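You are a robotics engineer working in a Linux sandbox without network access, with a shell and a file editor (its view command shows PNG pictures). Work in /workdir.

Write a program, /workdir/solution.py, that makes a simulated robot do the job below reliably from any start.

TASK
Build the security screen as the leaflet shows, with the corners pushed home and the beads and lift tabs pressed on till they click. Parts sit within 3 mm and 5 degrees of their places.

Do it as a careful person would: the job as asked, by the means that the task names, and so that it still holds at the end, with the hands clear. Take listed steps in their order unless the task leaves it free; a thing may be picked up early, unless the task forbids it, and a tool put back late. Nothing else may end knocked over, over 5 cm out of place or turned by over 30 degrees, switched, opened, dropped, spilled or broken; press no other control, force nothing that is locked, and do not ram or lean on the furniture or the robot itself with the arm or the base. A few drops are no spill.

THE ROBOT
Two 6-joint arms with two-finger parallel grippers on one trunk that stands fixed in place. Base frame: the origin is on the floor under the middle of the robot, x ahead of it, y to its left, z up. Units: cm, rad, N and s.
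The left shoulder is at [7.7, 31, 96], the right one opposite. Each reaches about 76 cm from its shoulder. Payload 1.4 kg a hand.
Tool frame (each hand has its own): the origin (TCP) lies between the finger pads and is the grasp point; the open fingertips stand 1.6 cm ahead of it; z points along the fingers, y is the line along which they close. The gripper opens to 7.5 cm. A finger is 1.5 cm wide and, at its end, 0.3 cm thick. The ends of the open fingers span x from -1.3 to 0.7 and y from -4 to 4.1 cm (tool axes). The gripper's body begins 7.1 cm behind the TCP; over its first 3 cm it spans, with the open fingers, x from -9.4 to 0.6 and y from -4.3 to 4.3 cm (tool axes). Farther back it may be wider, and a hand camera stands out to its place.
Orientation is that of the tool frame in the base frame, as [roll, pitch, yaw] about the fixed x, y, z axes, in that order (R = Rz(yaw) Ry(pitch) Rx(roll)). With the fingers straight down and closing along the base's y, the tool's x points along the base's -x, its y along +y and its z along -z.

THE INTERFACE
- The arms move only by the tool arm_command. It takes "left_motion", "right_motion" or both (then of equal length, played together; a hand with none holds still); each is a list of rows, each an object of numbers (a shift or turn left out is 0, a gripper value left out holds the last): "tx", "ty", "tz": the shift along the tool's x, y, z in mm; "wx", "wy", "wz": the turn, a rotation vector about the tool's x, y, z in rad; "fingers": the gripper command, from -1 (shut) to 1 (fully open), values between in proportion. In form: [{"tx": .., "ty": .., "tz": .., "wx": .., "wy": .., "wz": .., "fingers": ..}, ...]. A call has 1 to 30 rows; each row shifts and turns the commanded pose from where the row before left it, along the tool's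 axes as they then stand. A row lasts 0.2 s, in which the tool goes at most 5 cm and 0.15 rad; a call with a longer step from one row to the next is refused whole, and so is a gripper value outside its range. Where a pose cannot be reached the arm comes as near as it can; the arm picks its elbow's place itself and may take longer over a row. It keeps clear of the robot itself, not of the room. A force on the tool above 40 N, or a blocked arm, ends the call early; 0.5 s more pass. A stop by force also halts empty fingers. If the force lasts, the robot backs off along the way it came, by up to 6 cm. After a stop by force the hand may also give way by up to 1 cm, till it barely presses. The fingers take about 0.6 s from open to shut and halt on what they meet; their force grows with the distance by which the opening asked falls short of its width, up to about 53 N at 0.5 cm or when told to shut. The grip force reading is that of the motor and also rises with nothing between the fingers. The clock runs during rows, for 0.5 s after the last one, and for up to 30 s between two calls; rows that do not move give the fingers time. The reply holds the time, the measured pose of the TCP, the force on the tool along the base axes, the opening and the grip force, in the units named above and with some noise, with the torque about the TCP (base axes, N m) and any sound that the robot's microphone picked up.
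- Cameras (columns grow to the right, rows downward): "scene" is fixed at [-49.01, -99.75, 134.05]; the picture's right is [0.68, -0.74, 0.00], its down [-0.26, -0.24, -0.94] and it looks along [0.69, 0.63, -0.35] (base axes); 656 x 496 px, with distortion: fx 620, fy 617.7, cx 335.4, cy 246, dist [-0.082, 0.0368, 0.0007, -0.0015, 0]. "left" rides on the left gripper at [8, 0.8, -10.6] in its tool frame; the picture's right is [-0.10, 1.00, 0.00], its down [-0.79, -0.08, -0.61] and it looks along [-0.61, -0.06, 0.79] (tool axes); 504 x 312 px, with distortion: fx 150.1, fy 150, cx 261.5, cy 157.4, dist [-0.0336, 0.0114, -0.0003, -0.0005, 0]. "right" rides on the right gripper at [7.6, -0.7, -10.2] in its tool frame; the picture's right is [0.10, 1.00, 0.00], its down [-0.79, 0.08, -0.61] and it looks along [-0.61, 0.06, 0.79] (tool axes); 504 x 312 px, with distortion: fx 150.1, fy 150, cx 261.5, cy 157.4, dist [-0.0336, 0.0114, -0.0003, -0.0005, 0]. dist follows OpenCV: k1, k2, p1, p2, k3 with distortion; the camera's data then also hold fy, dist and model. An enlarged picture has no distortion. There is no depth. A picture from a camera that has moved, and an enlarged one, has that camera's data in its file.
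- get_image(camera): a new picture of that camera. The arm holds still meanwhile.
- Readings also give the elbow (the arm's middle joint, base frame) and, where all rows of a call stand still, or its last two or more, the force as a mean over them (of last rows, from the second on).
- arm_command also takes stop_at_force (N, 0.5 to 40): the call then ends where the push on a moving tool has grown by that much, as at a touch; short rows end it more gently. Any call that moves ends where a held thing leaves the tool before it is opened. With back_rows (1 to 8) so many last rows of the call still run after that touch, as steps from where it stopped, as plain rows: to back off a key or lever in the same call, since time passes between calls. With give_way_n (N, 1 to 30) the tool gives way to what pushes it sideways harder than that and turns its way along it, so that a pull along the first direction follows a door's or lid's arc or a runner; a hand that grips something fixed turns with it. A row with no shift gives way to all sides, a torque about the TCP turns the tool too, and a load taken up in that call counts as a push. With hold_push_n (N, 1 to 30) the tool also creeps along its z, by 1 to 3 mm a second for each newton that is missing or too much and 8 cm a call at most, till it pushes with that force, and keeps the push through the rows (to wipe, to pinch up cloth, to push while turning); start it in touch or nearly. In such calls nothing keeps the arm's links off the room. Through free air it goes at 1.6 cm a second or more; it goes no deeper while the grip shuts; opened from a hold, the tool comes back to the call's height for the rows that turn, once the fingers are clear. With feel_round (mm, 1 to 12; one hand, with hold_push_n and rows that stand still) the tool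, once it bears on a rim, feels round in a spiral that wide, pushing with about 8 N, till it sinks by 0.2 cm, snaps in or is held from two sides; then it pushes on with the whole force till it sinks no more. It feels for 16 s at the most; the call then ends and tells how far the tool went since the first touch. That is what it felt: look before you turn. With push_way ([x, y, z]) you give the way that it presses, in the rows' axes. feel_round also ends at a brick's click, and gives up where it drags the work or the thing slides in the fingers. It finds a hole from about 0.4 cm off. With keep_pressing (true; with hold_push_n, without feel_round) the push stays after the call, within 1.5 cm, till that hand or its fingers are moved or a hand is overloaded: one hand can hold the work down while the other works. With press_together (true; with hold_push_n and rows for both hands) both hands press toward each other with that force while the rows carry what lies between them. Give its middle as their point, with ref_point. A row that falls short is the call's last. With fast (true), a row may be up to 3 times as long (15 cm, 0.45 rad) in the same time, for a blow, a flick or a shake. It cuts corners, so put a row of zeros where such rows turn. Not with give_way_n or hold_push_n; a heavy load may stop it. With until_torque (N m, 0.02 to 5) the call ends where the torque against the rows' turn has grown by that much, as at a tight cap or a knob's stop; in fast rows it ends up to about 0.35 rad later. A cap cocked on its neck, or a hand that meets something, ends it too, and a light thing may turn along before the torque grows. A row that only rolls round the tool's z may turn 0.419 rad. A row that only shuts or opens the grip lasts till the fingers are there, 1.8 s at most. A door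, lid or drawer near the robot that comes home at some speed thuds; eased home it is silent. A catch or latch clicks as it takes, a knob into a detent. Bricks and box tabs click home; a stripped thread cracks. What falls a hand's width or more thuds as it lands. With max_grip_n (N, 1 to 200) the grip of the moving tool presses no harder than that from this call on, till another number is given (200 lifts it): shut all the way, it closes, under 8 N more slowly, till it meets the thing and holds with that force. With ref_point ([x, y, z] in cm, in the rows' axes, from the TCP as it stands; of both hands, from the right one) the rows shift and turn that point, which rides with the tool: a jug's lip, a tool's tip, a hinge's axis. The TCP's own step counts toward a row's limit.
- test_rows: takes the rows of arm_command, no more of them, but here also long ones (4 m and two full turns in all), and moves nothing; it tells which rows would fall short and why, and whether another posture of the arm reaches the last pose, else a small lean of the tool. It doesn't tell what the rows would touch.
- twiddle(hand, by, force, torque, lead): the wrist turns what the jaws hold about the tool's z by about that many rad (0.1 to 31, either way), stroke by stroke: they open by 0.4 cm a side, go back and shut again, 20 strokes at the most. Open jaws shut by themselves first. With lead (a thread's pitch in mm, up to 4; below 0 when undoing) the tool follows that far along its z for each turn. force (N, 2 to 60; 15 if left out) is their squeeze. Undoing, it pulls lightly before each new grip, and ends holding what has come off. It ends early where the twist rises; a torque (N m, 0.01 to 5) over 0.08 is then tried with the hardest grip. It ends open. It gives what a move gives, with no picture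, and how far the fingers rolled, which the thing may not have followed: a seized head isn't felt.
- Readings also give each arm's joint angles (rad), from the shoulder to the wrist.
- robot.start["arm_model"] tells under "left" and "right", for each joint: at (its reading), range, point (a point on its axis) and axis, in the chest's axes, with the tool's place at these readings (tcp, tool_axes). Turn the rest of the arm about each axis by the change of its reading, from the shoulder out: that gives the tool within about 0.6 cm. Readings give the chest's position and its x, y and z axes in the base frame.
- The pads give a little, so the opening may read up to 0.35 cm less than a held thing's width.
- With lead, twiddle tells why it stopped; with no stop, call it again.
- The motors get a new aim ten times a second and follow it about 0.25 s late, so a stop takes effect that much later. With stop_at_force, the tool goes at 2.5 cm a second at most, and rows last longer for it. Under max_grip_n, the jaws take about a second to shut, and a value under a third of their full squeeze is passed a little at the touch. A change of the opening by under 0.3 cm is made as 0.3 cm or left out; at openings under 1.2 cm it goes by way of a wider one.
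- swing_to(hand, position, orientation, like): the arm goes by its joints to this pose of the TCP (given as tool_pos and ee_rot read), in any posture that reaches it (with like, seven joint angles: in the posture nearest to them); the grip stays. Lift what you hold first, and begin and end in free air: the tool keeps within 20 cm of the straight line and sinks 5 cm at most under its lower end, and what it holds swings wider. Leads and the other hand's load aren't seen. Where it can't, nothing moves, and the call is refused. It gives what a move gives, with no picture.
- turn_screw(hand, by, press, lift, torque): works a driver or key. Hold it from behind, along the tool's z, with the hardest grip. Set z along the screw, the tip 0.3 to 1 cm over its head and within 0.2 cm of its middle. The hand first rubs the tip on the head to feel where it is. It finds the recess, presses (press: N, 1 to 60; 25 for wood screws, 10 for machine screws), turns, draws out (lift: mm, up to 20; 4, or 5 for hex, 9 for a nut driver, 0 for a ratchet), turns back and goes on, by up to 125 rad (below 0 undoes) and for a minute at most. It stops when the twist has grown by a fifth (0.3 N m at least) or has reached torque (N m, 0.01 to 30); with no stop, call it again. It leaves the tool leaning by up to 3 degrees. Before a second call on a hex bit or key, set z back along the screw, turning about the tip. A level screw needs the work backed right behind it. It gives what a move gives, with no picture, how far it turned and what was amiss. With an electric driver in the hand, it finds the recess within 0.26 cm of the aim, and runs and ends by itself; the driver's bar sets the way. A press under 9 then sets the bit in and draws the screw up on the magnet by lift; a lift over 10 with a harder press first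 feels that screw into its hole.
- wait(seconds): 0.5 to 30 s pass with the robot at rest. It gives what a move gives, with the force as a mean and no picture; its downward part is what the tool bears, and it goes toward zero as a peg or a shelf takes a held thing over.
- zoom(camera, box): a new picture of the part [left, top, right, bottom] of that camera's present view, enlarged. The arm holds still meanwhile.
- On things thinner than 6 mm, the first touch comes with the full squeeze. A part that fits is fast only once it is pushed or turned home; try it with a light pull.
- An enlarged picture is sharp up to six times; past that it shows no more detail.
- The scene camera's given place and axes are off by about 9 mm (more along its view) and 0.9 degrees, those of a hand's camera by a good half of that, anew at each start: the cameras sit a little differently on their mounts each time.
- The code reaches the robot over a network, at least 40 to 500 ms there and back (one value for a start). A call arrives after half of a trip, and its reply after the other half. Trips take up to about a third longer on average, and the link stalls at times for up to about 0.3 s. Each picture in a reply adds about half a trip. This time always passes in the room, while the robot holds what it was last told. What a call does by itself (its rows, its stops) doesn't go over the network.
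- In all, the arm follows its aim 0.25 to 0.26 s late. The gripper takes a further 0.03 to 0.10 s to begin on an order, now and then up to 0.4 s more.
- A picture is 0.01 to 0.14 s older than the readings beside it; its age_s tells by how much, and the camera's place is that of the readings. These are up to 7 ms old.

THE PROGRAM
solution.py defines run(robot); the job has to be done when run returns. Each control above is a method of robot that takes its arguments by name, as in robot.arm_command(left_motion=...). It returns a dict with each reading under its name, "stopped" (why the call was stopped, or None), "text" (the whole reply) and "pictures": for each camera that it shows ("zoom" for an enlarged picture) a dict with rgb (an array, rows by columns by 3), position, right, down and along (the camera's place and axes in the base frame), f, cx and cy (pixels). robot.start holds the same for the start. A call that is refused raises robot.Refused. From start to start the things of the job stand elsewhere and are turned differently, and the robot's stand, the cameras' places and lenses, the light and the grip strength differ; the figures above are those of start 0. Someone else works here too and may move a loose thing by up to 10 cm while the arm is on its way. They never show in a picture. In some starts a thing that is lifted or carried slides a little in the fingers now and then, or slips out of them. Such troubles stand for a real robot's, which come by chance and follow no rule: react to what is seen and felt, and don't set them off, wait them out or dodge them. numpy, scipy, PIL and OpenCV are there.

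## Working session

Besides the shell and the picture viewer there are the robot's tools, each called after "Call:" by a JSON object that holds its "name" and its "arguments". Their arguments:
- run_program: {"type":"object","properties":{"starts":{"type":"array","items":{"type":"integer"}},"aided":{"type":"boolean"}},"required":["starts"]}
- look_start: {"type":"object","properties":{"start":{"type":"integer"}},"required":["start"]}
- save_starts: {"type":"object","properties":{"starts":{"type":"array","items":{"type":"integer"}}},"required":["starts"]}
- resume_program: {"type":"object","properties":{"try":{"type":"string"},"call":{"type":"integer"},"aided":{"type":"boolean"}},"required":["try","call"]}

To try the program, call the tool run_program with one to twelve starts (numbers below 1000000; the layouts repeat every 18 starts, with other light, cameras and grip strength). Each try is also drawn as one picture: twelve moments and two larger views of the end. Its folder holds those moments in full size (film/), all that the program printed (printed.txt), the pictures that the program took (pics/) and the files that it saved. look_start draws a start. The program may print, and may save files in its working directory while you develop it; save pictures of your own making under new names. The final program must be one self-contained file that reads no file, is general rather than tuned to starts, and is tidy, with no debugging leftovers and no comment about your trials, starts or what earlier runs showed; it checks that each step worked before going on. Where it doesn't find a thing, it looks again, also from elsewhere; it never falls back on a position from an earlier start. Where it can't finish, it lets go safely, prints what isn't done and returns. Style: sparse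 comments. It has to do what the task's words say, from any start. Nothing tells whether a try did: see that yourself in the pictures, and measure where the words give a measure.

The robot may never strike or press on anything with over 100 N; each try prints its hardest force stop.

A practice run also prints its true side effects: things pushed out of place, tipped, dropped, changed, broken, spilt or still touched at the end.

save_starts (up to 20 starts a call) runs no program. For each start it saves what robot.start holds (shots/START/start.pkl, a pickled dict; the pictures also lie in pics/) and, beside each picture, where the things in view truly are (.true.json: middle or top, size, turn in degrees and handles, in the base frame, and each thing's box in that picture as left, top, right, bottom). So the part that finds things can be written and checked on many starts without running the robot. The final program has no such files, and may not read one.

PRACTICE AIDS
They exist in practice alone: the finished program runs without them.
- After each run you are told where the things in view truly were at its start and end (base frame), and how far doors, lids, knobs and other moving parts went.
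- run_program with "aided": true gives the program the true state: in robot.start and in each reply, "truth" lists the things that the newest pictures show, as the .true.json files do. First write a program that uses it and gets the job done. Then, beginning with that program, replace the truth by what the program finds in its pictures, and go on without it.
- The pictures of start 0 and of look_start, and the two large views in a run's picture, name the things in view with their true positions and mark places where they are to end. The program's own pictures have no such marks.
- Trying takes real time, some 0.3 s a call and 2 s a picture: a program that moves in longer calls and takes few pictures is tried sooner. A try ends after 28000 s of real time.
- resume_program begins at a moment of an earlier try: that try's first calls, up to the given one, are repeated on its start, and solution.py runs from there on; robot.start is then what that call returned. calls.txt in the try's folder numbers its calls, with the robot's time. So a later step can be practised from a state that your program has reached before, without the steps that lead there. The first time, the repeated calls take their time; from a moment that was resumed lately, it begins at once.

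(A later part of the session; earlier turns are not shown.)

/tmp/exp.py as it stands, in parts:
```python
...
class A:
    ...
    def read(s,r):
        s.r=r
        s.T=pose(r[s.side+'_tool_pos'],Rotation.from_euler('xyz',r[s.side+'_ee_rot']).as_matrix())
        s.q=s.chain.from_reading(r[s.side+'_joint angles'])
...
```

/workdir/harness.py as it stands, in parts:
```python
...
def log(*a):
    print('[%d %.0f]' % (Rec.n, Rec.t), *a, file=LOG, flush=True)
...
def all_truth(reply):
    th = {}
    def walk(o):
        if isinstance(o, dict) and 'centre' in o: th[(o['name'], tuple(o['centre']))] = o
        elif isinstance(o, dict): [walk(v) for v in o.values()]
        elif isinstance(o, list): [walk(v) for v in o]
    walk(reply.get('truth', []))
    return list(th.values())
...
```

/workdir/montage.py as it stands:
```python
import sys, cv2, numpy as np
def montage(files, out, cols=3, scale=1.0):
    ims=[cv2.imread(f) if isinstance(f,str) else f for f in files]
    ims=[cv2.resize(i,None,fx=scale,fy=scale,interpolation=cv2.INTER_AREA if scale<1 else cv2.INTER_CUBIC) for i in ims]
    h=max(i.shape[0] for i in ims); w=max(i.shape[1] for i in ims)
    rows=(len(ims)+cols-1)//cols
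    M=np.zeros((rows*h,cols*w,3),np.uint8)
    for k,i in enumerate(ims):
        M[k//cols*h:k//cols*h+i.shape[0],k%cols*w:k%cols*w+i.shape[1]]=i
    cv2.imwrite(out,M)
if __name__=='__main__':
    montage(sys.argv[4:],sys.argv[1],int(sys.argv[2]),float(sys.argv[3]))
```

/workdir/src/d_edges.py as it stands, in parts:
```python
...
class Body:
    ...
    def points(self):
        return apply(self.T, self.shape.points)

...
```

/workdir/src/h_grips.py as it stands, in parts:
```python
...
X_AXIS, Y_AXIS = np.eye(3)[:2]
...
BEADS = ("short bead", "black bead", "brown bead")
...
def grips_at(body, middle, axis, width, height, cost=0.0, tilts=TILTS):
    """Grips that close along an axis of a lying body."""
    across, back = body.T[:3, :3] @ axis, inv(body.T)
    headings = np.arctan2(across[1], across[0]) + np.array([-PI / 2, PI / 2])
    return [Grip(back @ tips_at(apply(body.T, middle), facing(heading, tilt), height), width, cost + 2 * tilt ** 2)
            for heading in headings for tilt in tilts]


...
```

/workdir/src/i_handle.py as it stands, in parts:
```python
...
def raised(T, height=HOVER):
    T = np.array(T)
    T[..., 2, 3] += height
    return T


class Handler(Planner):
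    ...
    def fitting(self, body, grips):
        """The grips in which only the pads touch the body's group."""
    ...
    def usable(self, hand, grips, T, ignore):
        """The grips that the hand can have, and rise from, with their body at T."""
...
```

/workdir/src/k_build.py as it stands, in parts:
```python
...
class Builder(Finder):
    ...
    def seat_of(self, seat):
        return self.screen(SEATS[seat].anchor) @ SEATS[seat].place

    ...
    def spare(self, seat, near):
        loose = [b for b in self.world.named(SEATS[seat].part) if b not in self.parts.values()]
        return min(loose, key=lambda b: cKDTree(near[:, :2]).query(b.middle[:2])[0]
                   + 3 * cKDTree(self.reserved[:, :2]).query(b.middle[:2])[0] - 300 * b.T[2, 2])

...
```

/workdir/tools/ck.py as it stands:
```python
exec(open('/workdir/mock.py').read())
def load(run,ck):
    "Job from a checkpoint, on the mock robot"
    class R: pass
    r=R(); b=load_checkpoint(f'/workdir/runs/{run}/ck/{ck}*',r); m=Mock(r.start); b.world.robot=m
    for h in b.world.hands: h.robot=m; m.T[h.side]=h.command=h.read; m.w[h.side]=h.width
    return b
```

```bash
cd /workdir && ls runs/025_start42/ck runs/025_start41/ck runs/025_start39/ck runs/025_start44/ck | tr '\n' ' '; grep -E "STEP|FAILED|relay|pick" runs/025_start42/log.txt | tail -30
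```

```text
runs/025_start39/ck: 0067_found.pkl 0102_fail.pkl 0139_s1.pkl 0201_s2.pkl 0291_s3.pkl 0385_s4.pkl 0464_s5.pkl 0489_s6.pkl 0553_fail.pkl 0553_s7.pkl 0558_fail.pkl 0558_s1.pkl 0558_s2.pkl 0558_s3.pkl 0558_s4.pkl 0558_s5.pkl 0558_s6.pkl 0558_s7.pkl 0563_fail.pkl 0563_s1.pkl 0563_s2.pkl 0563_s3.pkl 0563_s4.pkl 0563_s5.pkl 0563_s6.pkl 0563_s7.pkl 0568_fail.pkl 0568_s1.pkl 0568_s2.pkl 0568_s3.pkl 0568_s4.pkl 0568_s5.pkl 0568_s6.pkl 0568_s7.pkl 0573_fail.pkl 0573_s1.pkl 0573_s2.pkl 0573_s3.pkl 0573_s4.pkl 0573_s5.pkl 0573_s6.pkl 0573_s7.pkl  runs/025_start41/ck: 0071_found.pkl 0178_s1.pkl 0236_s2.pkl 0293_s3.pkl 0374_s4.pkl 0450_s5.pkl 0470_s6.pkl 0525_s7.pkl 0583_s8.pkl 0665_s9.pkl 0671_fail.pkl 0671_s10.pkl  runs/025_start42/ck: 0073_found.pkl 0115_fail.pkl 0150_s1.pkl 0210_s2.pkl 0312_s3.pkl 0375_s4.pkl 0438_s5.pkl 0490_s6.pkl 0556_s7.pkl 0622_s8.pkl 0708_s9.pkl 0758_s10.pkl 0835_s11.pkl 0860_s12.pkl 1083_fail.pkl 1083_s13.pkl 1089_s1.pkl 1089_s2.pkl 1089_s3.pkl 1089_s4.pkl 1089_s5.pkl 1089_s6.pkl 1089_s7.pkl 1089_s8.pkl 1089_s9.pkl 1095_s10.pkl 1095_s11.pkl 1095_s12.pkl 1101_fail.pkl 1101_s13.pkl 1107_s1.pkl 1107_s2.pkl 1107_s3.pkl 1107_s4.pkl 1107_s5.pkl 1107_s6.pkl 1107_s7.pkl 1107_s8.pkl 1107_s9.pkl 1113_s10.pkl 1113_s11.pkl 1113_s12.pkl 1119_fail.pkl 1119_s13.pkl 1125_s1.pkl 1125_s2.pkl 1125_s3.pkl 1125_s4.pkl 1125_s5.pkl 1125_s6.pkl 1125_s7.pkl 1125_s8.pkl 1125_s9.pkl 1131_s10.pkl 1131_s11.pkl 1131_s12.pkl 1137_fail.pkl 1137_s13.pkl 1143_s1.pkl 1143_s2.pkl 1143_s3.pkl 1143_s4.pkl 1143_s5.pkl 1143_s6.pkl 1143_s7.pkl 1143_s8.pkl 1143_s9.pkl 1149_s10.pkl 1149_s11.pkl 1149_s12.pkl 1155_fail.pkl 1155_s13.pkl  runs/025_start44/ck: 0070_found.pkl 0116_s1.pkl 0181_s2.pkl 0243_s3.pkl 0304_s4.pkl 0382_s5.pkl 0387_fail.pkl 0392_fail.pkl 0392_s1.pkl 0392_s2.pkl 0392_s3.pkl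 0392_s4.pkl 0392_s5.pkl 0396_fail.pkl 0396_s1.pkl 0396_s2.pkl 0396_s3.pkl 0396_s4.pkl 0396_s5.pkl 0400_fail.pkl 0400_s1.pkl 0400_s2.pkl 0400_s3.pkl 0400_s4.pkl 0400_s5.pkl 0404_fail.pkl 0404_s1.pkl 0404_s2.pkl 0404_s3.pkl 0404_s4.pkl 0404_s5.pkl 0408_fail.pkl 0408_s1.pkl 0408_s2.pkl 0408_s3.pkl 0408_s4.pkl 0408_s5.pkl [1125 1207] === STEP 0 lay_rail ['bottom rail'] cpu 109
[1125 1207] === STEP 1 fit_corner ['bottom left corner'] cpu 109
[1125 1207] === STEP 2 fit_corner ['bottom right corner'] cpu 109
[1125 1207] === STEP 3 fit_side ['left rail'] cpu 109
[1125 1207] === STEP 4 fit_side ['right rail'] cpu 109
[1125 1207] === STEP 5 lay_rail ['top rail'] cpu 109
[1125 1207] === STEP 6 fit_corner ['top left corner'] cpu 109
[1125 1207] === STEP 7 fit_corner ['top right corner'] cpu 110
[1125 1207] === STEP 8 fit_top [] cpu 110
[1125 1207] === STEP 9 square_up [] cpu 110
[1131 1211] === STEP 10 lay_mesh [] cpu 110
[1131 1211] === STEP 11 seat_mesh [] cpu 110
[1131 1211] === STEP 12 square_up [] cpu 110
[1137 1215] === STEP 13 clip_on ['left bead'] cpu 111
[1137 1215] FAILED no grip brings the short bead to its place
[1143 1219] === STEP 0 lay_rail ['bottom rail'] cpu 112
[1143 1219] === STEP 1 fit_corner ['bottom left corner'] cpu 112
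[1143 1219] === STEP 2 fit_corner ['bottom right corner'] cpu 112
[1143 1219] === STEP 3 fit_side ['left rail'] cpu 112
[1143 1219] === STEP 4 fit_side ['right rail'] cpu 112
[1143 1219] === STEP 5 lay_rail ['top rail'] cpu 112
[1143 1219] === STEP 6 fit_corner ['top left corner'] cpu 112
[1143 1219] === STEP 7 fit_corner ['top right corner'] cpu 112
[1143 1219] === STEP 8 fit_top [] cpu 112
[1143 1219] === STEP 9 square_up [] cpu 112
[1149 1223] === STEP 10 lay_mesh [] cpu 113
[1149 1223] === STEP 11 seat_mesh [] cpu 113
[1149 1223] === STEP 12 square_up [] cpu 113
[1155 1227] === STEP 13 clip_on ['left bead'] cpu 114
[1155 1227] FAILED no grip brings the short bead to its place
```

```bash
cd /workdir && awk -F'[][ ]' '$2>=860 && $2<=1083' runs/025_start42/log.txt | grep -vE "agree|joint|truth" | cut -c1-190 | head -120
```

```text
[860 975] === STEP 12 square_up [] cpu 73
[860 975] vantage left ..
[866 977]    fit left [ 0.03 -0.04 -0.08 -0.28  0.05  0.06] short rail [ 0.04 -0.39  0.   -0.    0.    1.22] corner [-0.03  0.36  0.    0.    0.    0.23] corner [ 0.02  0.35  0.    0.   -0. 
[866 977]    fit left [ 0.01  0.01  0.01 -0.    0.03  0.01]
[866 977]    fit left [ 0.01 -0.    0.    0.    0.01  0.  ]
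[866 977]    fit left [ 0.01  0.    0.   -0.    0.03 -0.  ]
[866 977]    fit left [ 0.01  0.01  0.   -0.01  0.03 -0.  ]
[866 977]    fit left [ 0.01  0.    0.   -0.    0.03 -0.  ]
[866 977]    fit left [ 0.    0.    0.   -0.    0.01 -0.  ] mesh [-0.06 -0.28  0.38  1.28  2.02  0.61]
[866 977]    fit left [0.   0.   0.   0.   0.01 0.  ] mesh [-0.06  0.33  1.   -0.73 -2.92 -0.23]
[866 977]    fit left [ 0.   -0.    0.   -0.    0.01  0.  ] mesh [-0.15  0.12  0.62  0.33  2.55  0.15]
[866 977]    view gaps [ 0.52  0.03  0.45  0.03 -0.03  0.5   0.    0.07] skew -0.20 [np.float64(0.01), np.float64(0.05)]
[866 977] push_in left rail
[866 977] pick left <short rail [38.1 34.2]> grip(w2.0 c0.0 at [0.1 0.  2.3] tilt 7) 0
[869 986]    fit left [ 0.03 -0.07  0.05  0.09 -0.06  0.17] corner [0.07 0.12 0.   0.   0.   0.16] corner [ 0.08  0.06  0.    0.   -0.    0.14] short rail [ 0.08  0.09  0.    0.   -0.    0.1
[870 989]    settle [-0.02 -0.06 -0.03  0.16  0.14 -0.26] push [ 0.2  -0.21 -1.96]
[871 990]    settle [-0.08  0.05 -0.02  0.16  0.22 -0.15] push [ 0.39 -0.38 -2.23]
[874 992]    fit left [-0.01  0.03 -0.02  0.03 -0.02 -0.06] short rail [-0.05  0.1  -0.02  0.03 -0.02  0.02]
[874 992] vantage right ..
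[875 999] slide_on left rail [bottom rail,top rail] [1. 0. 0.] [[bottom left corner,bottom rail],[top left corner,top rail]] 0.86
[878 999]    fit right [-0.13  0.03 -0.17 -0.31  0.04  0.31] corner [-0.01  0.05  0.09  0.06  0.05 -0.15] corner [-0.03  0.15  0.1   0.06  0.05 -0.3 ] short rail [-0.    0.09  0.1   0.06  0.
[880 999]    fit left [-0.08 -0.    0.09 -0.02  0.08 -0.02] corner [-0.09 -0.05  0.08 -0.02  0.08  0.12] corner [-0.09 -0.14  0.1  -0.02  0.08  0.24] short rail [-0.1  -0.07  0.09 -0.02  0.0
[881 1003]    slide plays [ 0.63  0.17  0.9   0.66  0.12 -0.72] moved 0.00 wig 0 stride 0.60 err [0.02 0.43 0.18 0.23 0.12 0.13] push [ 0.49 -0.4  -2.49]
[883 1003]    fit right [-0.02  0.01 -0.06 -0.04 -0.05  0.09]
[884 1003]    fit left [-0.02  0.    0.    0.08  0.02  0.08]
[885 1006]    slide plays [ 0.53  0.1   0.86  0.48  0.06 -0.53] moved 0.17 wig 0 stride 0.60 err [-0.05  0.43  0.17  0.56 -0.04 -0.11] push [ 0.4  -0.98 -2.26]
[887 1006]    fit right [-0.01  0.01 -0.04 -0.04 -0.04  0.07]
[888 1006]    fit left [-0.01  0.01 -0.01  0.07  0.01  0.07]
[889 1008]    slide plays [ 0.46  0.1   1.01  0.33  0.05 -0.25] moved 0.17 wig 0 stride 0.60 err [ 0.    0.13  0.18  0.29 -0.02 -0.25] push [ 0.39 -0.96 -2.1 ]
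[891 1008]    fit right [-0.01  0.01 -0.01 -0.03 -0.03  0.03] mesh [-0.01 -0.23 -0.02 -0.04 -0.02  1.12]
[892 1008]    fit left [-0.03  0.03 -0.    0.04  0.01  0.08] mesh [ 0.1  -0.02 -0.03  0.02 -0.03 -0.48]
[893 1011]    slide plays [ 0.05  0.06  1.04 -0.04  0.05 -0.15] moved 0.47 wig 0 stride 0.52 err [ 0.05  0.1   0.13  0.25 -0.04  0.08] push [ 0.3  -1.14 -1.82]
[895 1011]    fit right [-0.01  0.01 -0.02 -0.01 -0.02  0.05] corner [-0.05  0.16  0.   -0.    0.   -0.1 ] top rail [ 0.01 -0.1   0.   -0.   -0.   -0.06] corner [-0.03 -0.09  0.    0.    0. 
[896 1011]    fit left [-0.    0.01 -0.    0.05  0.02  0.07]
[897 1014]    slide plays [ 0.01  0.03  0.32 -0.02  0.03 -0.62] moved 0.41 wig 0 stride 0.30 err [-0.02  0.17  0.09  0.5  -0.01  0.22] push [ 0.32 -1.5  -1.48]
[899 1014]    fit right [-0.    0.01 -0.02 -0.02 -0.02  0.03]
[900 1014]    fit left [-0.    0.01  0.01  0.03  0.01  0.06]
[901 1017]    slide plays [-0.02  0.03  0.33 -0.03  0.02 -0.6 ] moved 0.12 wig 0 stride 0.22 err [0.   0.21 0.11 0.5  0.01 0.24] push [ 0.36 -1.81 -1.55]
[903 1017]    fit right [ 0.    0.01 -0.01  0.   -0.02  0.02]
[904 1017]    fit left [-0.01  0.    0.    0.03  0.01  0.04]
[905 1019]    slide plays [-0.01  0.03  0.32 -0.02  0.03 -0.61] moved 0.01 wig 0 stride 0.22 err [ 0.    0.05  0.1   0.12  0.01 -0.13] push [ 0.33 -1.73 -1.83]
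[907 1019]    fit right [-0.    0.01 -0.01  0.01 -0.01  0.04] short rail [ 0.02 -0.1   0.   -0.   -0.   -0.01] corner [ 0.02 -0.11  0.    0.    0.   -0.13] mesh [-0.01 -0.12 -0.01 -0.04 -0.0
[908 1019]    fit left [-0.01  0.    0.   -0.01 -0.01  0.03]
[909 1022]    slide plays [ 0.01  0.02  0.5  -0.04  0.02 -0.2 ] moved 0.17 wig 0 stride 0.15 err [-0.01  0.01  0.1   0.08 -0.   -0.16] push [ 0.33 -1.72 -1.38]
[911 1022]    fit right [-0.   -0.   -0.01 -0.01 -0.01  0.03]
[912 1022]    fit left [-0.    0.01 -0.    0.01  0.    0.03]
[913 1025]    slide plays [ 0.    0.03  0.49 -0.03  0.02 -0.11] moved 0.14 wig 0 stride 0.15 err [-0.01  0.12  0.1   0.08 -0.11 -0.15] push [ 0.28 -1.9  -1.62]
[915 1025]    fit right [ 0.   -0.   -0.01  0.02 -0.02  0.03]
[916 1025]    fit left [-0.01  0.01 -0.01  0.04  0.02  0.02]
[921 1030]    fit left [ 0.04 -0.03 -0.06 -0.02 -0.11 -0.08] corner [-0.02 -0.11  0.    0.    0.   -0.04] mesh [ 0.05 -0.18 -0.   -0.01 -0.   -0.2 ]
[921 1030] vantage left ..
[928 1040]    fit left [ 0.14 -0.05  0.   -0.01 -0.36 -0.29] short rail [ 0.1  -0.5   0.    0.   -0.    0.54] corner [ 0.06 -0.12  0.   -0.   -0.    0.18] corner [ 0.06 -0.08  0.   -0.    0.
[928 1040]    fit left [ 0.    0.01  0.01  0.   -0.02 -0.02]
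[928 1040]    fit left [ 0.    0.01  0.01 -0.   -0.02 -0.02]
[928 1040]    fit left [ 0.    0.01  0.   -0.   -0.01 -0.01]
[928 1040]    fit left [-0.   -0.   -0.01  0.   -0.02 -0.  ] mesh [ 0.04  0.1  -0.08 -1.13 -2.7  -0.12]
[928 1040]    view gaps [ 0.03  0.04  0.67  0.1  -0.01  0.02  0.05  0.53] skew -0.04 [np.float64(0.01), np.float64(0.08)]
[928 1040] push_in right rail
[928 1040] pick left <short rail [38.9  7.5]> grip(w2.0 c0.0 at [-0.1 -0.   2.3] tilt 7) 0
[931 1046]    fit left [-0.01 -0.03 -0.    0.27  0.15  0.05] mesh [ 0.01  0.09 -0.1  -1.34 -0.15 -0.17]
[933 1050]    settle [ 0.01 -0.16  0.06  0.2  -0.05 -0.14] push [0.01 0.13 0.17]
[936 1053]    settle [ 0.02  0.02 -0.06 -0.13  0.05 -0.01] push [ 0.24 -0.14 -1.33]
[939 1055]    fit left [-0.01 -0.06  0.02 -0.1   0.04 -0.02]
[939 1055] vantage right ..
[940 1061] slide_on right rail [bottom rail,top rail] [-1.  0.  0.] [[bottom right corner,bottom rail],[top right corner,top rail]] 0.26
[943 1061]    fit right [ 0.03 -0.   -0.01 -0.31 -0.3   0.19] short rail [ 0.08  0.07  0.03 -0.01  0.06 -0.04] corner [ 0.04  0.1   0.02 -0.01  0.06  0.16]
[945 1061]    fit left [-0.    0.02  0.03  0.04 -0.03 -0.07]
[946 1065]    slide plays [ 0.8   0.03 -1.3   0.58 -0.01  0.12] moved 0.00 wig 0 stride 0.60 err [ 0.08 -0.43  0.07 -0.04 -0.16  0.43] push [ 0.34 -0.18 -1.49]
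[948 1065]    fit right [ 0.01  0.02 -0.02  0.05 -0.08  0.02] short rail [-0.02 -0.11 -0.   -0.01  0.02 -0.09] corner [-0.01 -0.11 -0.   -0.01  0.02  0.15] corner [-0.01 -0.12 -0.01 -0.01  0
[949 1065]    fit left [-0.02 -0.02 -0.04 -0.01 -0.03 -0.02]
[950 1068]    slide plays [ 0.75  0.03 -1.32  0.54 -0.01  0.28] moved 0.17 wig 0 stride 0.60 err [ 0.03 -0.53  0.06 -0.77 -0.37  0.3 ] push [ 0.08  0.5  -0.97]
[952 1068]    fit right [-0.    0.01 -0.01  0.02 -0.05  0.  ]
[953 1068]    fit left [-0.02 -0.01 -0.03  0.01  0.   -0.05]
[954 1071]    slide plays [ 0.73  0.04 -1.37  0.56 -0.01  0.33] moved 0.07 wig 0 stride 0.60 err [-0.06 -0.17 -0.01 -0.41 -0.18 -0.06] push [-0.05  0.76 -0.62]
[956 1071]    fit right [-0.    0.01 -0.02 -0.01 -0.03  0.01] mesh [ 0.02 -0.21  0.    0.08  0.05 -0.  ]
[957 1071]    fit left [ 0.   -0.01  0.   -0.02  0.02  0.01]
[958 1074]    slide plays [ 0.24  0.04 -1.22  0.21  0.01  0.63] moved 0.43 wig 0 stride 0.44 err [ 0.12 -0.21  0.02 -0.52 -0.18 -0.18] push [ 0.02  0.89 -0.65]
[960 1074]    fit right [ 0.01  0.01 -0.02  0.   -0.06 -0.02]
[961 1074]    fit left [-0.02  0.   -0.01  0.01 -0.02 -0.03]
[962 1076]    slide plays [ 0.01  0.01 -1.09  0.03 -0.03  0.92] moved 0.22 wig 0 stride 0.23 err [-0.   -0.21 -0.01 -0.44 -0.09 -0.23] push [-0.01  1.16 -0.51]
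[964 1076]    fit right [-0.    0.01 -0.02  0.01 -0.02  0.  ]
[965 1076]    fit left [-0.   -0.   -0.01  0.   -0.02 -0.03]
[966 1079]    slide plays [ 0.01  0.03 -1.3   0.02 -0.    0.81] moved 0.02 wig 0 stride 0.21 err [ 0.04 -0.1   0.02 -0.49 -0.08  0.01] push [-0.08  1.36 -0.61]
[968 1079]    fit right [ 0.    0.01 -0.02  0.01 -0.03  0.  ]
[969 1079]    fit left [-0.01 -0.01 -0.02 -0.01 -0.01 -0.02]
[970 1081]    slide plays [ 0.02  0.02 -1.59 -0.01 -0.01  0.61] moved 0.11 wig 0 stride 0.15 err [ 0.04  0.1  -0.02 -0.08 -0.03 -0.04] push [-0.08  1.36 -0.34]
[972 1081]    fit right [ 0.01  0.01 -0.02  0.   -0.01 -0.01] mesh [-0.04  0.17  0.    0.01  0.01 -0.42]
[973 1081]    fit left [ 0.   -0.   -0.01 -0.04 -0.02  0.02]
[978 1087]    fit left [ 0.03  0.04  0.03  0.08 -0.06  0.18] short rail [-0.07  0.1   0.    0.   -0.    0.3 ] corner [-0.07 -0.07  0.   -0.    0.    0.11] corner [-0.05 -0.1   0.    0.    0.
[978 1087] vantage left ..
[984 1090]    fit left [ 0.02  0.06 -0.03 -0.28  0.05 -0.08] corner [ 0.05  0.08  0.   -0.    0.   -0.45] corner [-0.07  0.1   0.    0.   -0.   -0.06] mesh [ 0.06  0.29  0.   -0.02 -0.05 -0.
[984 1090]    fit left [ 0.    0.02  0.01 -0.01 -0.   -0.01] mesh [ 0.07  0.15 -0.2   0.62 -2.66  0.03]
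[984 1090]    view gaps [ 0.    0.    0.01  0.14 -0.02 -0.01 -0.05 -0.03] skew 0.02 [np.float64(0.01), np.float64(0.0)]
[984 1090] push_in bottom rail
[984 1090] pick left <studded rail [29.5 20.6]> grip(w2.0 c0.0 at [-0.  -0.   2.2] tilt 0) 0
[987 1098]    fit left [ 0.04 -0.01  0.11  0.2  -0.34  0.14]
[988 1100]    settle [ 0.03  0.01 -0.14  0.13  0.01  0.09] push [ 0.06 -0.03 -1.87]
[990 1102]    settle [-0.03 -0.02  0.07 -0.12  0.07 -0.11] push [ 0.21  0.15 -1.87]
[993 1104]    fit left [ 0.02 -0.   -0.03 -0.06  0.06 -0.04]
[993 1104] vantage right ..
[994 1107] slide_on bottom rail [left rail,right rail] [0. 1. 0.] [[bottom left corner,left rail],[bottom right corner,right rail]] 0.17
[997 1107]    fit right [-0.05 -0.01  0.1  -0.52  0.09  0.  ] mesh [ 0.18 -0.12 -0.01  0.08  0.01  0.27]
[999 1107]    fit left [ 0.03 -0.02  0.08  0.17  0.11 -0.17] corner [ 0.07 -0.04  0.12  0.17  0.11 -0.15] studded rail [ 0.04 -0.05  0.08  0.16  0.11 -0.25]
[1000 1111]    slide plays [-0.05  0.03  0.87  0.24  0.05 -0.7 ] moved 0.00 wig 0 stride 0.26 err [-0.15  0.02  0.05  0.02  0.44 -0.22] push [ 0.65  0.37 -3.21]
[1002 1111]    fit right [-0.02  0.    0.   -0.03 -0.1  -0.01] mesh [ 0.12 -0.04 -0.    0.03  0.02 -0.21]
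[1003 1111]    fit left [ 0.01 -0.01  0.02  0.02  0.05 -0.08]
[1004 1113]    slide plays [-0.05  0.04  0.53  0.06  0.04 -1.14] moved 0.11 wig 0 stride 0.17 err [-0.09 -0.01  0.12  0.04  0.22  0.1 ] push [ 0.78  0.34 -3.49]
[1006 1113]    fit right [ 0.01  0.01  0.   -0.02 -0.04 -0.01] corner [-0.12 -0.02 -0.01  0.02 -0.01 -0.48]
[1007 1113]    fit left [-0.01 -0.    0.01  0.04  0.07 -0.06]
[1008 1116]    slide plays [-0.04  0.03  0.14 -0.04  0.04 -1.19] moved 0.09 wig 0 stride 0.15 err [-0.16 -0.    0.11  0.1   0.41 -0.  ] push [ 0.87  0.33 -3.07]
[1010 1116]    fit right [ 0.01  0.    0.    0.01 -0.02 -0.01]
[1011 1116]    fit left [-0.   -0.01  0.02  0.01 -0.   -0.04]
[1012 1119]    slide plays [-0.04  0.03  0.11 -0.05  0.05 -1.04] moved -0.01 wig 0 stride 0.15 err [-0.13  0.    0.14  0.13  0.28  0.05] push [ 1.02  0.31 -3.05]
[1014 1119]    fit right [ 0.01 -0.   -0.    0.   -0.01 -0.  ]
[1015 1119]    fit left [-0.01 -0.    0.    0.02  0.04 -0.03]
[1016 1121]    slide plays [-0.05  0.02  0.1  -0.05  0.05 -0.81] moved 0.02 wig 0 stride 0.15 err [-0.13 -0.01  0.14  0.06  0.31  0.07] push [ 1.03  0.26 -2.75]
[1018 1121]    fit right [ 0.01 -0.    0.    0.   -0.02 -0.01]
[1019 1121]    fit left [-0.01  0.    0.    0.03  0.04 -0.02]
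[1020 1124]    slide plays [-0.06  0.02  0.11 -0.06  0.06 -0.59] moved 0.02 wig 0 stride 0.15 err [-0.16 -0.01  0.12  0.11  0.33  0.02] push [ 1.14  0.22 -2.59]
[1022 1124]    fit right [ 0.01 -0.    0.    0.   -0.01 -0.  ]
```

```bash
cd /workdir && cat > /tmp/a.py <<'E'
exec(open('/workdir/tools/ck.py').read())
for run,ck in (('025_start42','1083_f'),('025_start40','1161')):
    b=load(run,ck); w=b.world; hand=w.left
    seat='left bead'; goal=b.seat_of(seat); bead=b.spare(seat,goal[None,:3,3])
    print('mesh',b.parts['mesh'].points[:,2], 'bead',bead.middle)
    grips = [g for place in (0, -2, 2) for g in grips_at(bead, (place, 0, 0), Y_AXIS, 1.1, 0.62, 0.1 * place ** 2)]
    grips=b.fitting(bead,grips); print(len(grips))
    G=raised(goal,0.6)
    print(len(b.usable(hand,grips,G,[bead])), len(b.usable(hand,grips,G,[bead,b.parts['mesh']])))
    for x in w.bodies:
        if x.name in BEADS: print(x.name,x.middle)
E
python3 /tmp/a.py
```

```text
mesh [75.29 75.49 75.58 75.78 74.09 74.29 74.38 74.58] bead [ 30.69 -28.16  74.6 ]
60
0 29
brown bead [ 53.21 -33.76  74.6 ]
short bead [ 30.69 -28.16  74.6 ]
short bead [ 47.99 -28.38  74.6 ]
black bead [ 57.32 -41.07  74.6 ]
mesh [74.33 74.53 74.39 74.59 74.12 74.32 74.18 74.38] bead [39.05 42.6  75.05]
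60
0 0
short bead [ 56.94 -17.61  74.6 ]
short bead [39.05 42.6  75.05]
black bead [ 26.49 -36.73  74.6 ]
```

```bash
cd /workdir && grep -E "truth.*mesh" runs/025_start42/log.txt | sed -n '10,16p' | cut -c1-150; ls runs/025_start40/ov | tail -22 | tr '\n' ' '; python3 montage.py v/a.png 2 0.9 runs/025_start42/ov/0866_l_0.jpg runs/025_start42/ov/0866_l_1.jpg $(ls runs/025_start40/ov/*_1.jpg | tail -2)
```

```text
[809 904]    truth security mesh panel [38.7, 21.7, 75.4] 92.0 5 | mine [38.52 21.49 75.46] -89.5 2.9
[835 945]    truth security mesh panel [38.5, 21.3, 74.4] 92.0 0 | mine [38.52 21.74 74.35] -89.4 0.0
[838 950]    truth security mesh panel [38.5, 21.3, 74.4] 92.0 0 | mine [38.39 21.34 74.73] -88.4 5.4
[860 975]    truth security mesh panel [38.5, 21.3, 74.4] 92.0 0 | mine [38.45 21.49 74.35] -88.2 0.0
[1083 1179]    truth security mesh panel [38.8, 20.9, 74.4] 92.0 0 | mine [38.53 20.77 74.94] -87.4 3.1
[1089 1183]    truth security mesh panel [38.8, 20.9, 74.4] 92.0 0 | mine [38.55 20.81 74.94] -87.5 3.1
[1089 1183]    truth security mesh panel [38.8, 20.9, 74.4] 92.0 0 | mine [38.55 20.81 74.94] -87.5 3.1
1071_l_1.jpg 1077_l_0.jpg 1077_l_1.jpg 1077_l_2.jpg 1077_l_3.jpg 1077_l_4.jpg 1082_l_0.jpg 1082_l_1.jpg 1092_l_0.jpg 1096_l_0.jpg 1096_l_1.jpg 1103_l_0.jpg 1103_l_1.jpg 1110_l_0.jpg 1110_l_1.jpg 1116_l_0.jpg 1116_l_1.jpg 1120_l_0.jpg 1120_l_1.jpg 1122_l_0.jpg 1137_l_0.jpg 1150_l_0.jpg 
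```

View /workdir/v/a.png

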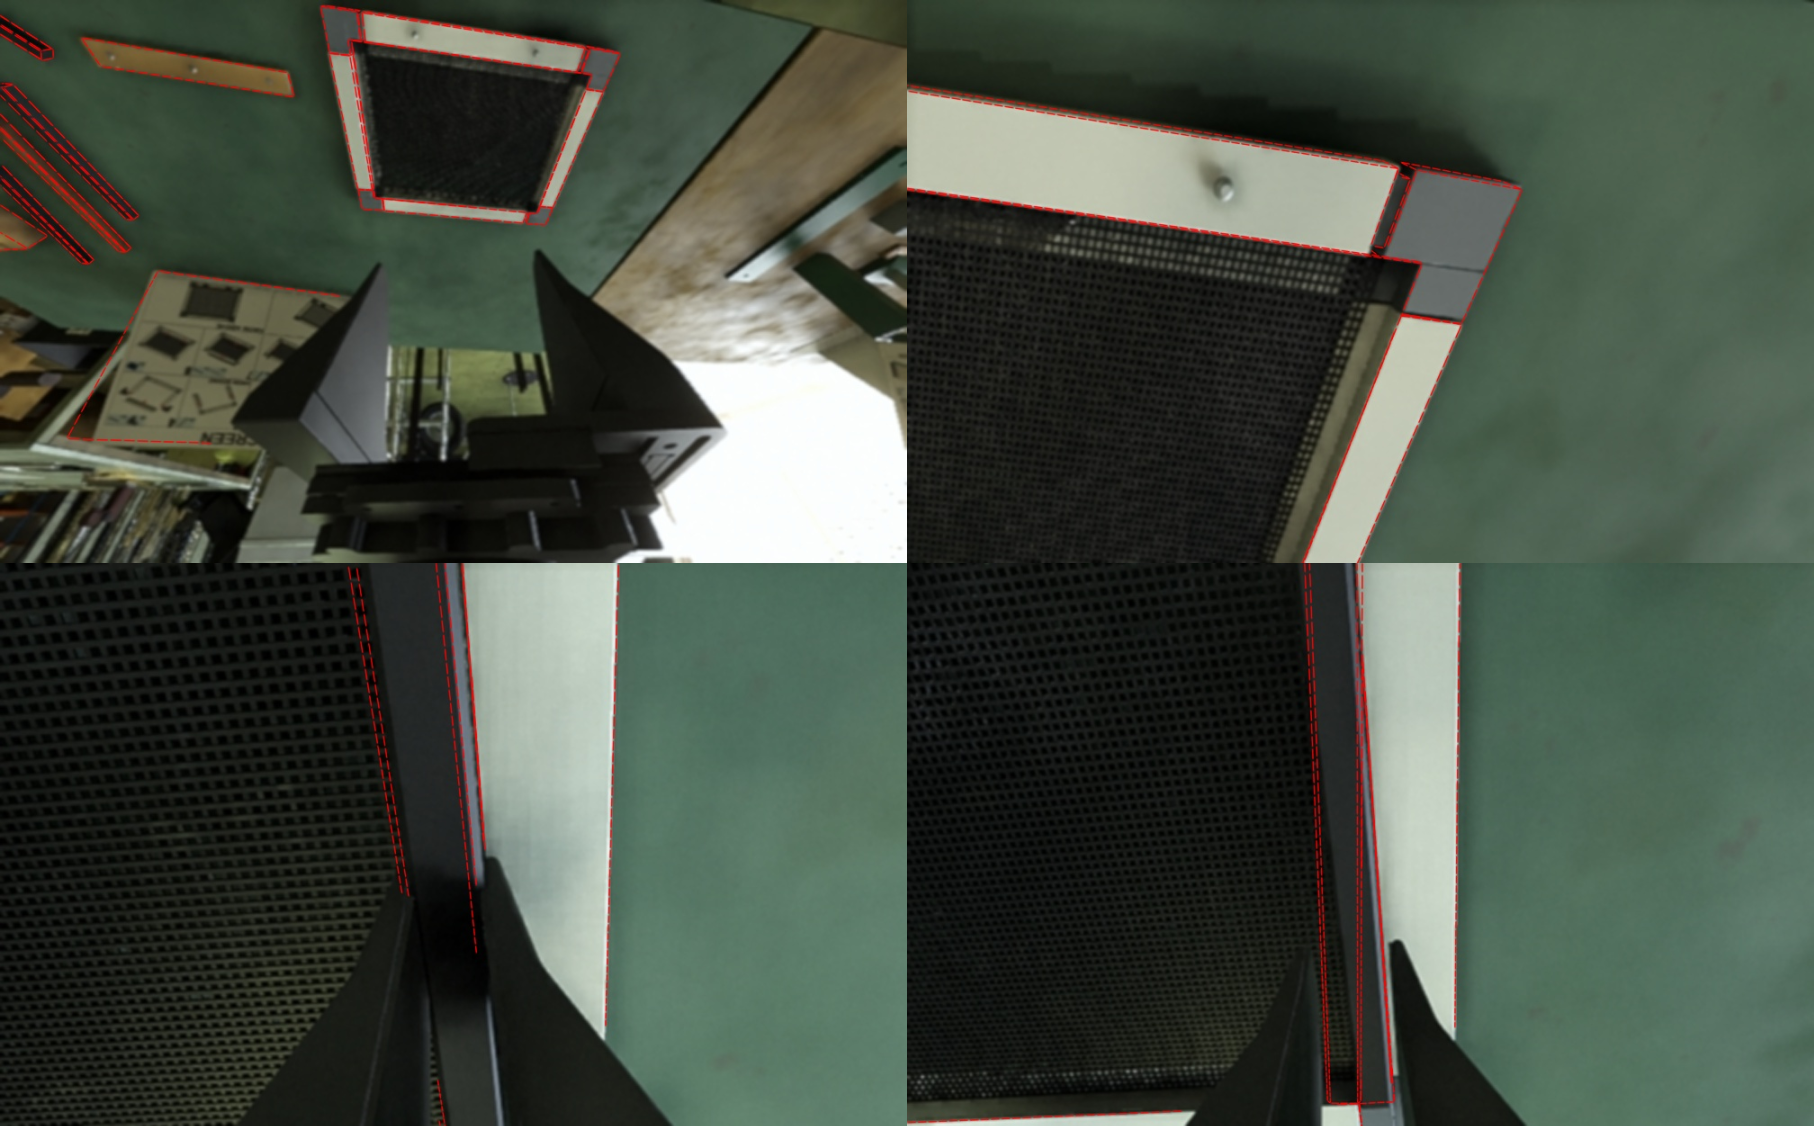

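```bash
cd /workdir && awk -F'[][ ]' '$2>=1096 && $2<=1140' runs/025_start40/log.txt | grep -E "settle|press|reply|touch" | cut -c1-150; cat > /tmp/a.py <<'E'
exec(open('/workdir/dev.py').read())
f=open('/workdir/runs/025_start40/rec.pkl','rb'); n=-1
while True:
    try: name,k,r=pickle.load(f)
    except Exception: break
    n+=1
    if n in (1103,1110,1116,1119,1122,1137,1150):
        print(n,[(t['name'][:14],t['centre'],t['yaw'],t['tilt']) for t in all_truth(r) if ('bead' in t['name'] or 'short rail' in t['name'] or 'mesh p' in t['name']) and t['centre'][1]>25])
E
python3 /tmp/a.py
```

```text
[1101 1388]    settle [-0.08 -0.07 -0.    0.03 -0.14  0.08] push [-0.13  0.37  0.96]
[1108 1395]    settle [-0.11  0.04 -0.03 -0.23  0.04 -0.  ] push [0.05 0.05 0.37]
[1114 1401]    settle [-0.02 -0.   -0.02  0.05 -0.17 -0.17] push [-0.49  0.15 -1.25]
[1120 1406] touch left [39.08 42.62 75.65] [..10]
[1126 1414]    settle [ 0.05  0.08  0.03  0.02 -0.18  0.15] push [-0.48  0.33 -1.51]
[1127 1415]    press 2.0 off [ 0.47  0.03  0.18  0.05 -1.08  0.39] push [-0.59  0.26 -3.  ] w 0.24
[1128 1416]    press 6.0 off [ 0.52  0.03  0.2   0.08 -1.21  0.35] push [-0.69  0.33 -6.93] w 0.24
[1129 1418]    press 10.0 off [ 0.55  0.05  0.23 -0.1  -1.29  0.32] push [ -0.71   0.34 -10.6 ] w 0.24
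[1130 1419]    press 14.0 off [ 0.62 -0.01  0.22 -0.15 -1.3   0.17] push [ -0.71   0.48 -14.56] w 0.24
[1131 1420]   reply: None ['heard: snap']
[1131 1420]    press 18.0 off [ 0.74 -0.    0.18 -0.3  -1.6   0.02] push [ -0.79   0.5  -17.86] w 0.24
[1132 1421]    press 22.0 off [ 0.8   0.06  0.18 -0.15 -1.7   0.01] push [ -0.94   0.51 -21.64] w 0.24
[1133 1422]    press 26.0 off [ 0.9   0.01  0.22 -0.32 -1.76 -0.05] push [ -0.96   0.5  -25.47] w 0.24
[1134 1424]    press 0.5 off [0.02 0.11 0.   0.12 0.07 0.17] push [ 0.13 -0.1  -0.69] w 0.24
[1135 1425] touch left [45.07 42.5  75.65] [..10]
[1139 1430]    settle [-0.07 -0.   -0.01 -0.1   0.08 -0.05] push [-0.07  0.06 -1.62]
[1140 1431]    press 2.0 off [ 0.07  0.16  0.16 -0.14 -0.28 -0.11] push [-0.17  0.12 -2.72] w 0.24
1103 [('security mesh ', [39.1, 31.2, 74.4], 90.0, 0), ('short clamping', [39.0, 42.4, 76.8], -180.0, 1)]
1110 [('security mesh ', [39.1, 31.2, 74.4], 90.0, 0), ('short clamping', [39.1, 42.5, 76.6], -180.0, 1)]
1116 [('security mesh ', [39.1, 31.2, 74.4], 90.0, 0), ('short clamping', [39.2, 42.5, 75.9], 180.0, 2)]
1119 [('security mesh ', [39.1, 31.2, 74.4], 90.0, 0), ('short clamping', [39.1, 42.5, 75.2], 180.0, 0)]
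1122 [('security mesh ', [39.1, 31.2, 74.4], 90.0, 0), ('short clamping', [39.1, 42.5, 75.2], 180.0, 0)]
1137 [('security mesh ', [39.1, 31.2, 74.4], 90.0, 0), ('short clamping', [39.1, 42.5, 75.1], 180.0, 0)]
1150 [('security mesh ', [39.1, 31.2, 74.4], 90.0, 0), ('short clamping', [39.1, 42.5, 75.1], 180.0, 0)]
```

```bash
cd /workdir && cat > tools/lg <<'E'
#!/bin/bash
# lg RUN FROM TO [pattern] [width]
awk -F'[][ ]' -v a=$2 -v b=$3 '$2>=a && $2<=b' /workdir/runs/$1/log.txt | grep -E "${4:-.}" | grep -vE "  joint" | sed -E 's/ +/ /g; s/\[ /[/g' | cut -c1-${5:-150}
E
chmod +x tools/lg; tools/lg 025_start39 67 102 "pick|put|relay|FAILED|settle|vantage" ; echo; tools/lg 025_start42 100 115 "pick|put|relay|FAILED|settle|fit|agree"; echo;  tools/lg 025_start40 336 387 "pick|put|relay|FAILED|settle|fit|agree|ident|forget" 130 | grep -v "agree \(corner\|stud\)"
```

```text
[68 81] relay <corner [35.7 49. ]> [[left,[..66]]] ..
[68 81] pick left <corner [35.7 49. ]> grip(w5.4 c0.0 at [-0.1 1.7 1.9] tilt 7)
[73 87] settle [-0.05 -0.07 -0.05 -0.44 0.18 -0.02] push [0.08 0.12 -0.72]
[75 89] settle [0.06 0.02 0.07 -0.07 -0.2 0.1 ] push [-0.01 0.55 -2.12]
[79 93] put left T([30.1 59.8 74. ] yaw 89)
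[87 102] settle [-0.04 0.06 0.15 -0.07 -0.06 0.14] push [0.59 0.9 -4.95]
[91 105] relay <short rail [39.2 32.5]> [[left,[..280]]] ..
[91 105] pick left <short rail [39.2 32.5]> grip(w2.0 c1.1 at [4.5 0. 2.1] tilt 28)
[96 112] settle [0.08 0.07 0.07 0.07 0.03 -0.11] push [0.04 -0.02 -0.22]
[98 114] settle [-0.01 -0.03 -0.03 -0.13 -0.19 0.07] push [0.37 0.35 -1.97]
[102 117] put left T([61.2 10.6 74. ] yaw -152)
[102 117] FAILED no free way for the left arm

[102 143] settle [0.08 -0.01 -0.02 0.2 -0.15 -0.24] push [0.03 0.13 -0.24]
[105 145] fit right [-0.02 0.11 0.02 -0.02 -0.11 0.27]
[106 147] put right T([44.8 29.7 74. ] yaw -118)
[109 150] fit right [-0.28 -0.14 -0.24 0.19 1.05 -0.23] short rail [0.24 0.61 0. 0. 0. -1.19] corner [-0.04 0.07 0. 0. 0. -0.56] studded rail [-0.26 -
[109 150] agree studded rail 0.53 34
[109 150] fit right [-0.01 0.01 0.02 -0.01 0.11 0.02] short rail [0.11 0.11 0. 0. 0. -0.96] studded rail [0.28 0.44 0.08 1.5 0.18 -0.24]
[109 150] agree studded rail 0.53 34
[109 150] fit right [-0.01 0.01 0.02 -0.01 0.11 0.02] short rail [0.11 0.11 0. 0. 0. -0.94] studded rail [0.65 0.36 -1.21 -4.06 3.62 -2.33]
[109 150] agree studded rail 0.53 34
[109 150] fit right [-0.01 0.01 0.02 -0.01 0.11 0.02] short rail [0.11 0.11 0. 0. 0. -0.96] studded rail [0.28 0.44 0.08 1.5 0.18 -0.24]
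[109 150] agree studded rail 0.53 34
[115 158] settle [0.26 0.28 0.57 0.79 -0.43 0.02] push [1.09 1.48 -4.06]
[115 158] FAILED the studded rail met something on its way down

[338 446] fit left [0.29 0.05 -0.08 0.82 -0.28 -0.15]
[338 446] agree top rail 0.86 18
[339 448] settle [-0.18 0.06 0.03 0.02 -0.16 0.24] push [0.15 -0.84 -2.14]
[340 450] settle [-0.04 0.03 0.04 -0.01 0.21 0.11] push [0.11 -0.81 -2.18]
[343 452] fit left [0.09 0.05 0.11 -0.04 0.03 0.01] top rail [-0.01 0.04 0.11 -0.04 0.03 -0.15]
[344 455] put left T([59.4 56.5 74. ] yaw -168)
[347 459] fit left [-0.19 -0.13 0.04 -0.52 -0.14 -0.19] top rail [-0.18 -0.16 0.06 -0.82 -0.14 -0.26]
[347 459] agree top rail 0.83 16
[353 467] settle [0.1 -0.06 0.15 0.09 -0.15 -0.21] push [0.11 -0.09 -1.57]
[357 470] fit left [0. 0.03 -0.11 0.06 -0.04 -0.02] top rail [0.02 0.14 0. -0. -0. 0.02]
[357 470] agree top rail 0.84 14
[357 470] relay <short rail [51.2 1. ]> [[left,[..56]]] ..
[357 470] pick right <short rail [51.2 1. ]> grip(w2.0 c0.3 at [-0.4 0. 2.1] tilt 21)
[360 478] fit right [-0.24 0.26 -0.18 -0.63 0.63 -0.16] short rail [-0.07 -0. 0. -0. -0. 1.05]
[360 478] agree short rail 0.14 20
[360 478] fit right [-0.01 0.01 -0.04 -0.06 0.1 0.02] short rail [-0.05 0.19 0. 0. 0. 0.13]
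[360 478] agree short rail 0.14 20
[360 478] fit right [0.01 0.01 -0.02 -0.04 0.08 0.01] short rail [0.25 1.52 0. 0. 0. -6.4 ]
[360 478] agree short rail 0.14 20
[360 478] fit right [-0.01 0.01 -0.04 -0.06 0.1 0.02] short rail [-0.05 0.19 0. 0. 0. 0.13]
[360 478] agree short rail 0.14 20
[360 478] forget <short rail [51.1 0.9]>
[360 478] FAILED the short rail is not where it was
[363 489] fit left [0.01 0.09 -0.22 0.76 -0.04 0.07]
[365 492] fit left [0.01 -0.07 0.09 0.01 0.11 -0.06]
[366 492] identify ['short rail', 'top rail'] [52.2 1.36] -> [<short rail [51. 1.1]>]
[370 497] fit left [0.08 -0.03 0.15 -0.45 0.02 0.09] corner [-0.08 0.07 0. -0. 0. -0.27] top rail [-0.1 -0.01 0. -0. 0. 0.04]
[370 497] agree short rail 0.76 34
[370 497] === STEP 1 fit_corner ['bottom left corner'] cpu 39
[370 497] === STEP 2 fit_corner ['bottom right corner'] cpu 39
[370 497] === STEP 3 fit_side ['left rail'] cpu 39
[370 497] === STEP 4 fit_side ['right rail'] cpu 39
[370 497] relay <short rail [51. 1.1]> [[left,[..56]]] ..
[370 497] pick right <short rail [51. 1.1]> grip(w2.0 c0.3 at [-0.4 0. 2.1] tilt 21)
[373 505] fit right [-0.19 0.11 -0.3 -0.29 0.08 -0.48] short rail [-0.04 0.77 0. 0. 0. -0.37]
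[373 505] agree short rail 0.63 21
[373 505] fit right [-0.03 0. -0.03 0.02 -0.06 -0.06]
[373 505] agree short rail 0.61 21
[374 508] settle [0.14 0.05 0.11 0.13 -0.09 -0.32] push [0.38 0.56 -1.19]
[379 514] settle [0.16 0.16 0.35 0.47 -0.35 0.11] push [0.45 0.44 -1.06]
[379 514] FAILED the fingers met something at the short rail
[384 517] fit left [0.02 0.02 -0. -0.04 -0.08 0.02]
[384 517] agree short rail 0.75 34
[384 517] === STEP 1 fit_corner ['bottom left corner'] cpu 40
[384 517] === STEP 2 fit_corner ['bottom right corner'] cpu 40
[384 517] === STEP 3 fit_side ['left rail'] cpu 40
[384 517] === STEP 4 fit_side ['right rail'] cpu 40
[384 517] relay <short rail [50.9 1.9]> [[left,[..56]]] ..
[384 517] pick right <short rail [50.9 1.9]> grip(w2.0 c0.5 at [-0.6 0. 2.1] tilt 28)
[387 521] fit right [0.15 -0.03 -0.09 -0.08 -0.17 0.18] short rail [-0.33 -0.01 0. 0. 0. -0.12]
[387 521] agree short rail 0.10 14
[387 521] fit right [0.01 0. -0.01 -0.07 -0.01 -0.02] short rail [-0.17 0.11 0. 0. 0. -8.03]
[387 521] agree short rail 0.09 19
[387 521] fit right [0.01 0. -0.01 -0.06 -0.01 -0.01] short rail [-0.19 -1.46 0. 0. 0. -3.78]
[387 521] agree short rail 0.16 18
[387 521] fit right [0.01 0. -0. -0.03 -0. -0. ] short rail [-0.12 0.04 0. 0. 0. 3.89]
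[387 521] agree short rail 0.08 20
[387 521] forget <short rail [50.1 0.7]>
[387 521] FAILED the short rail is not where it was
```

```bash
cd /workdir && python3 montage.py v/a.png 2 0.7 runs/025_start42/ov/0109_r_{0,1}.jpg runs/025_start40/ov/0360_r_{0,1}.jpg runs/025_start40/ov/0373_r_{0,1}.jpg
```

```text
(no output)
```

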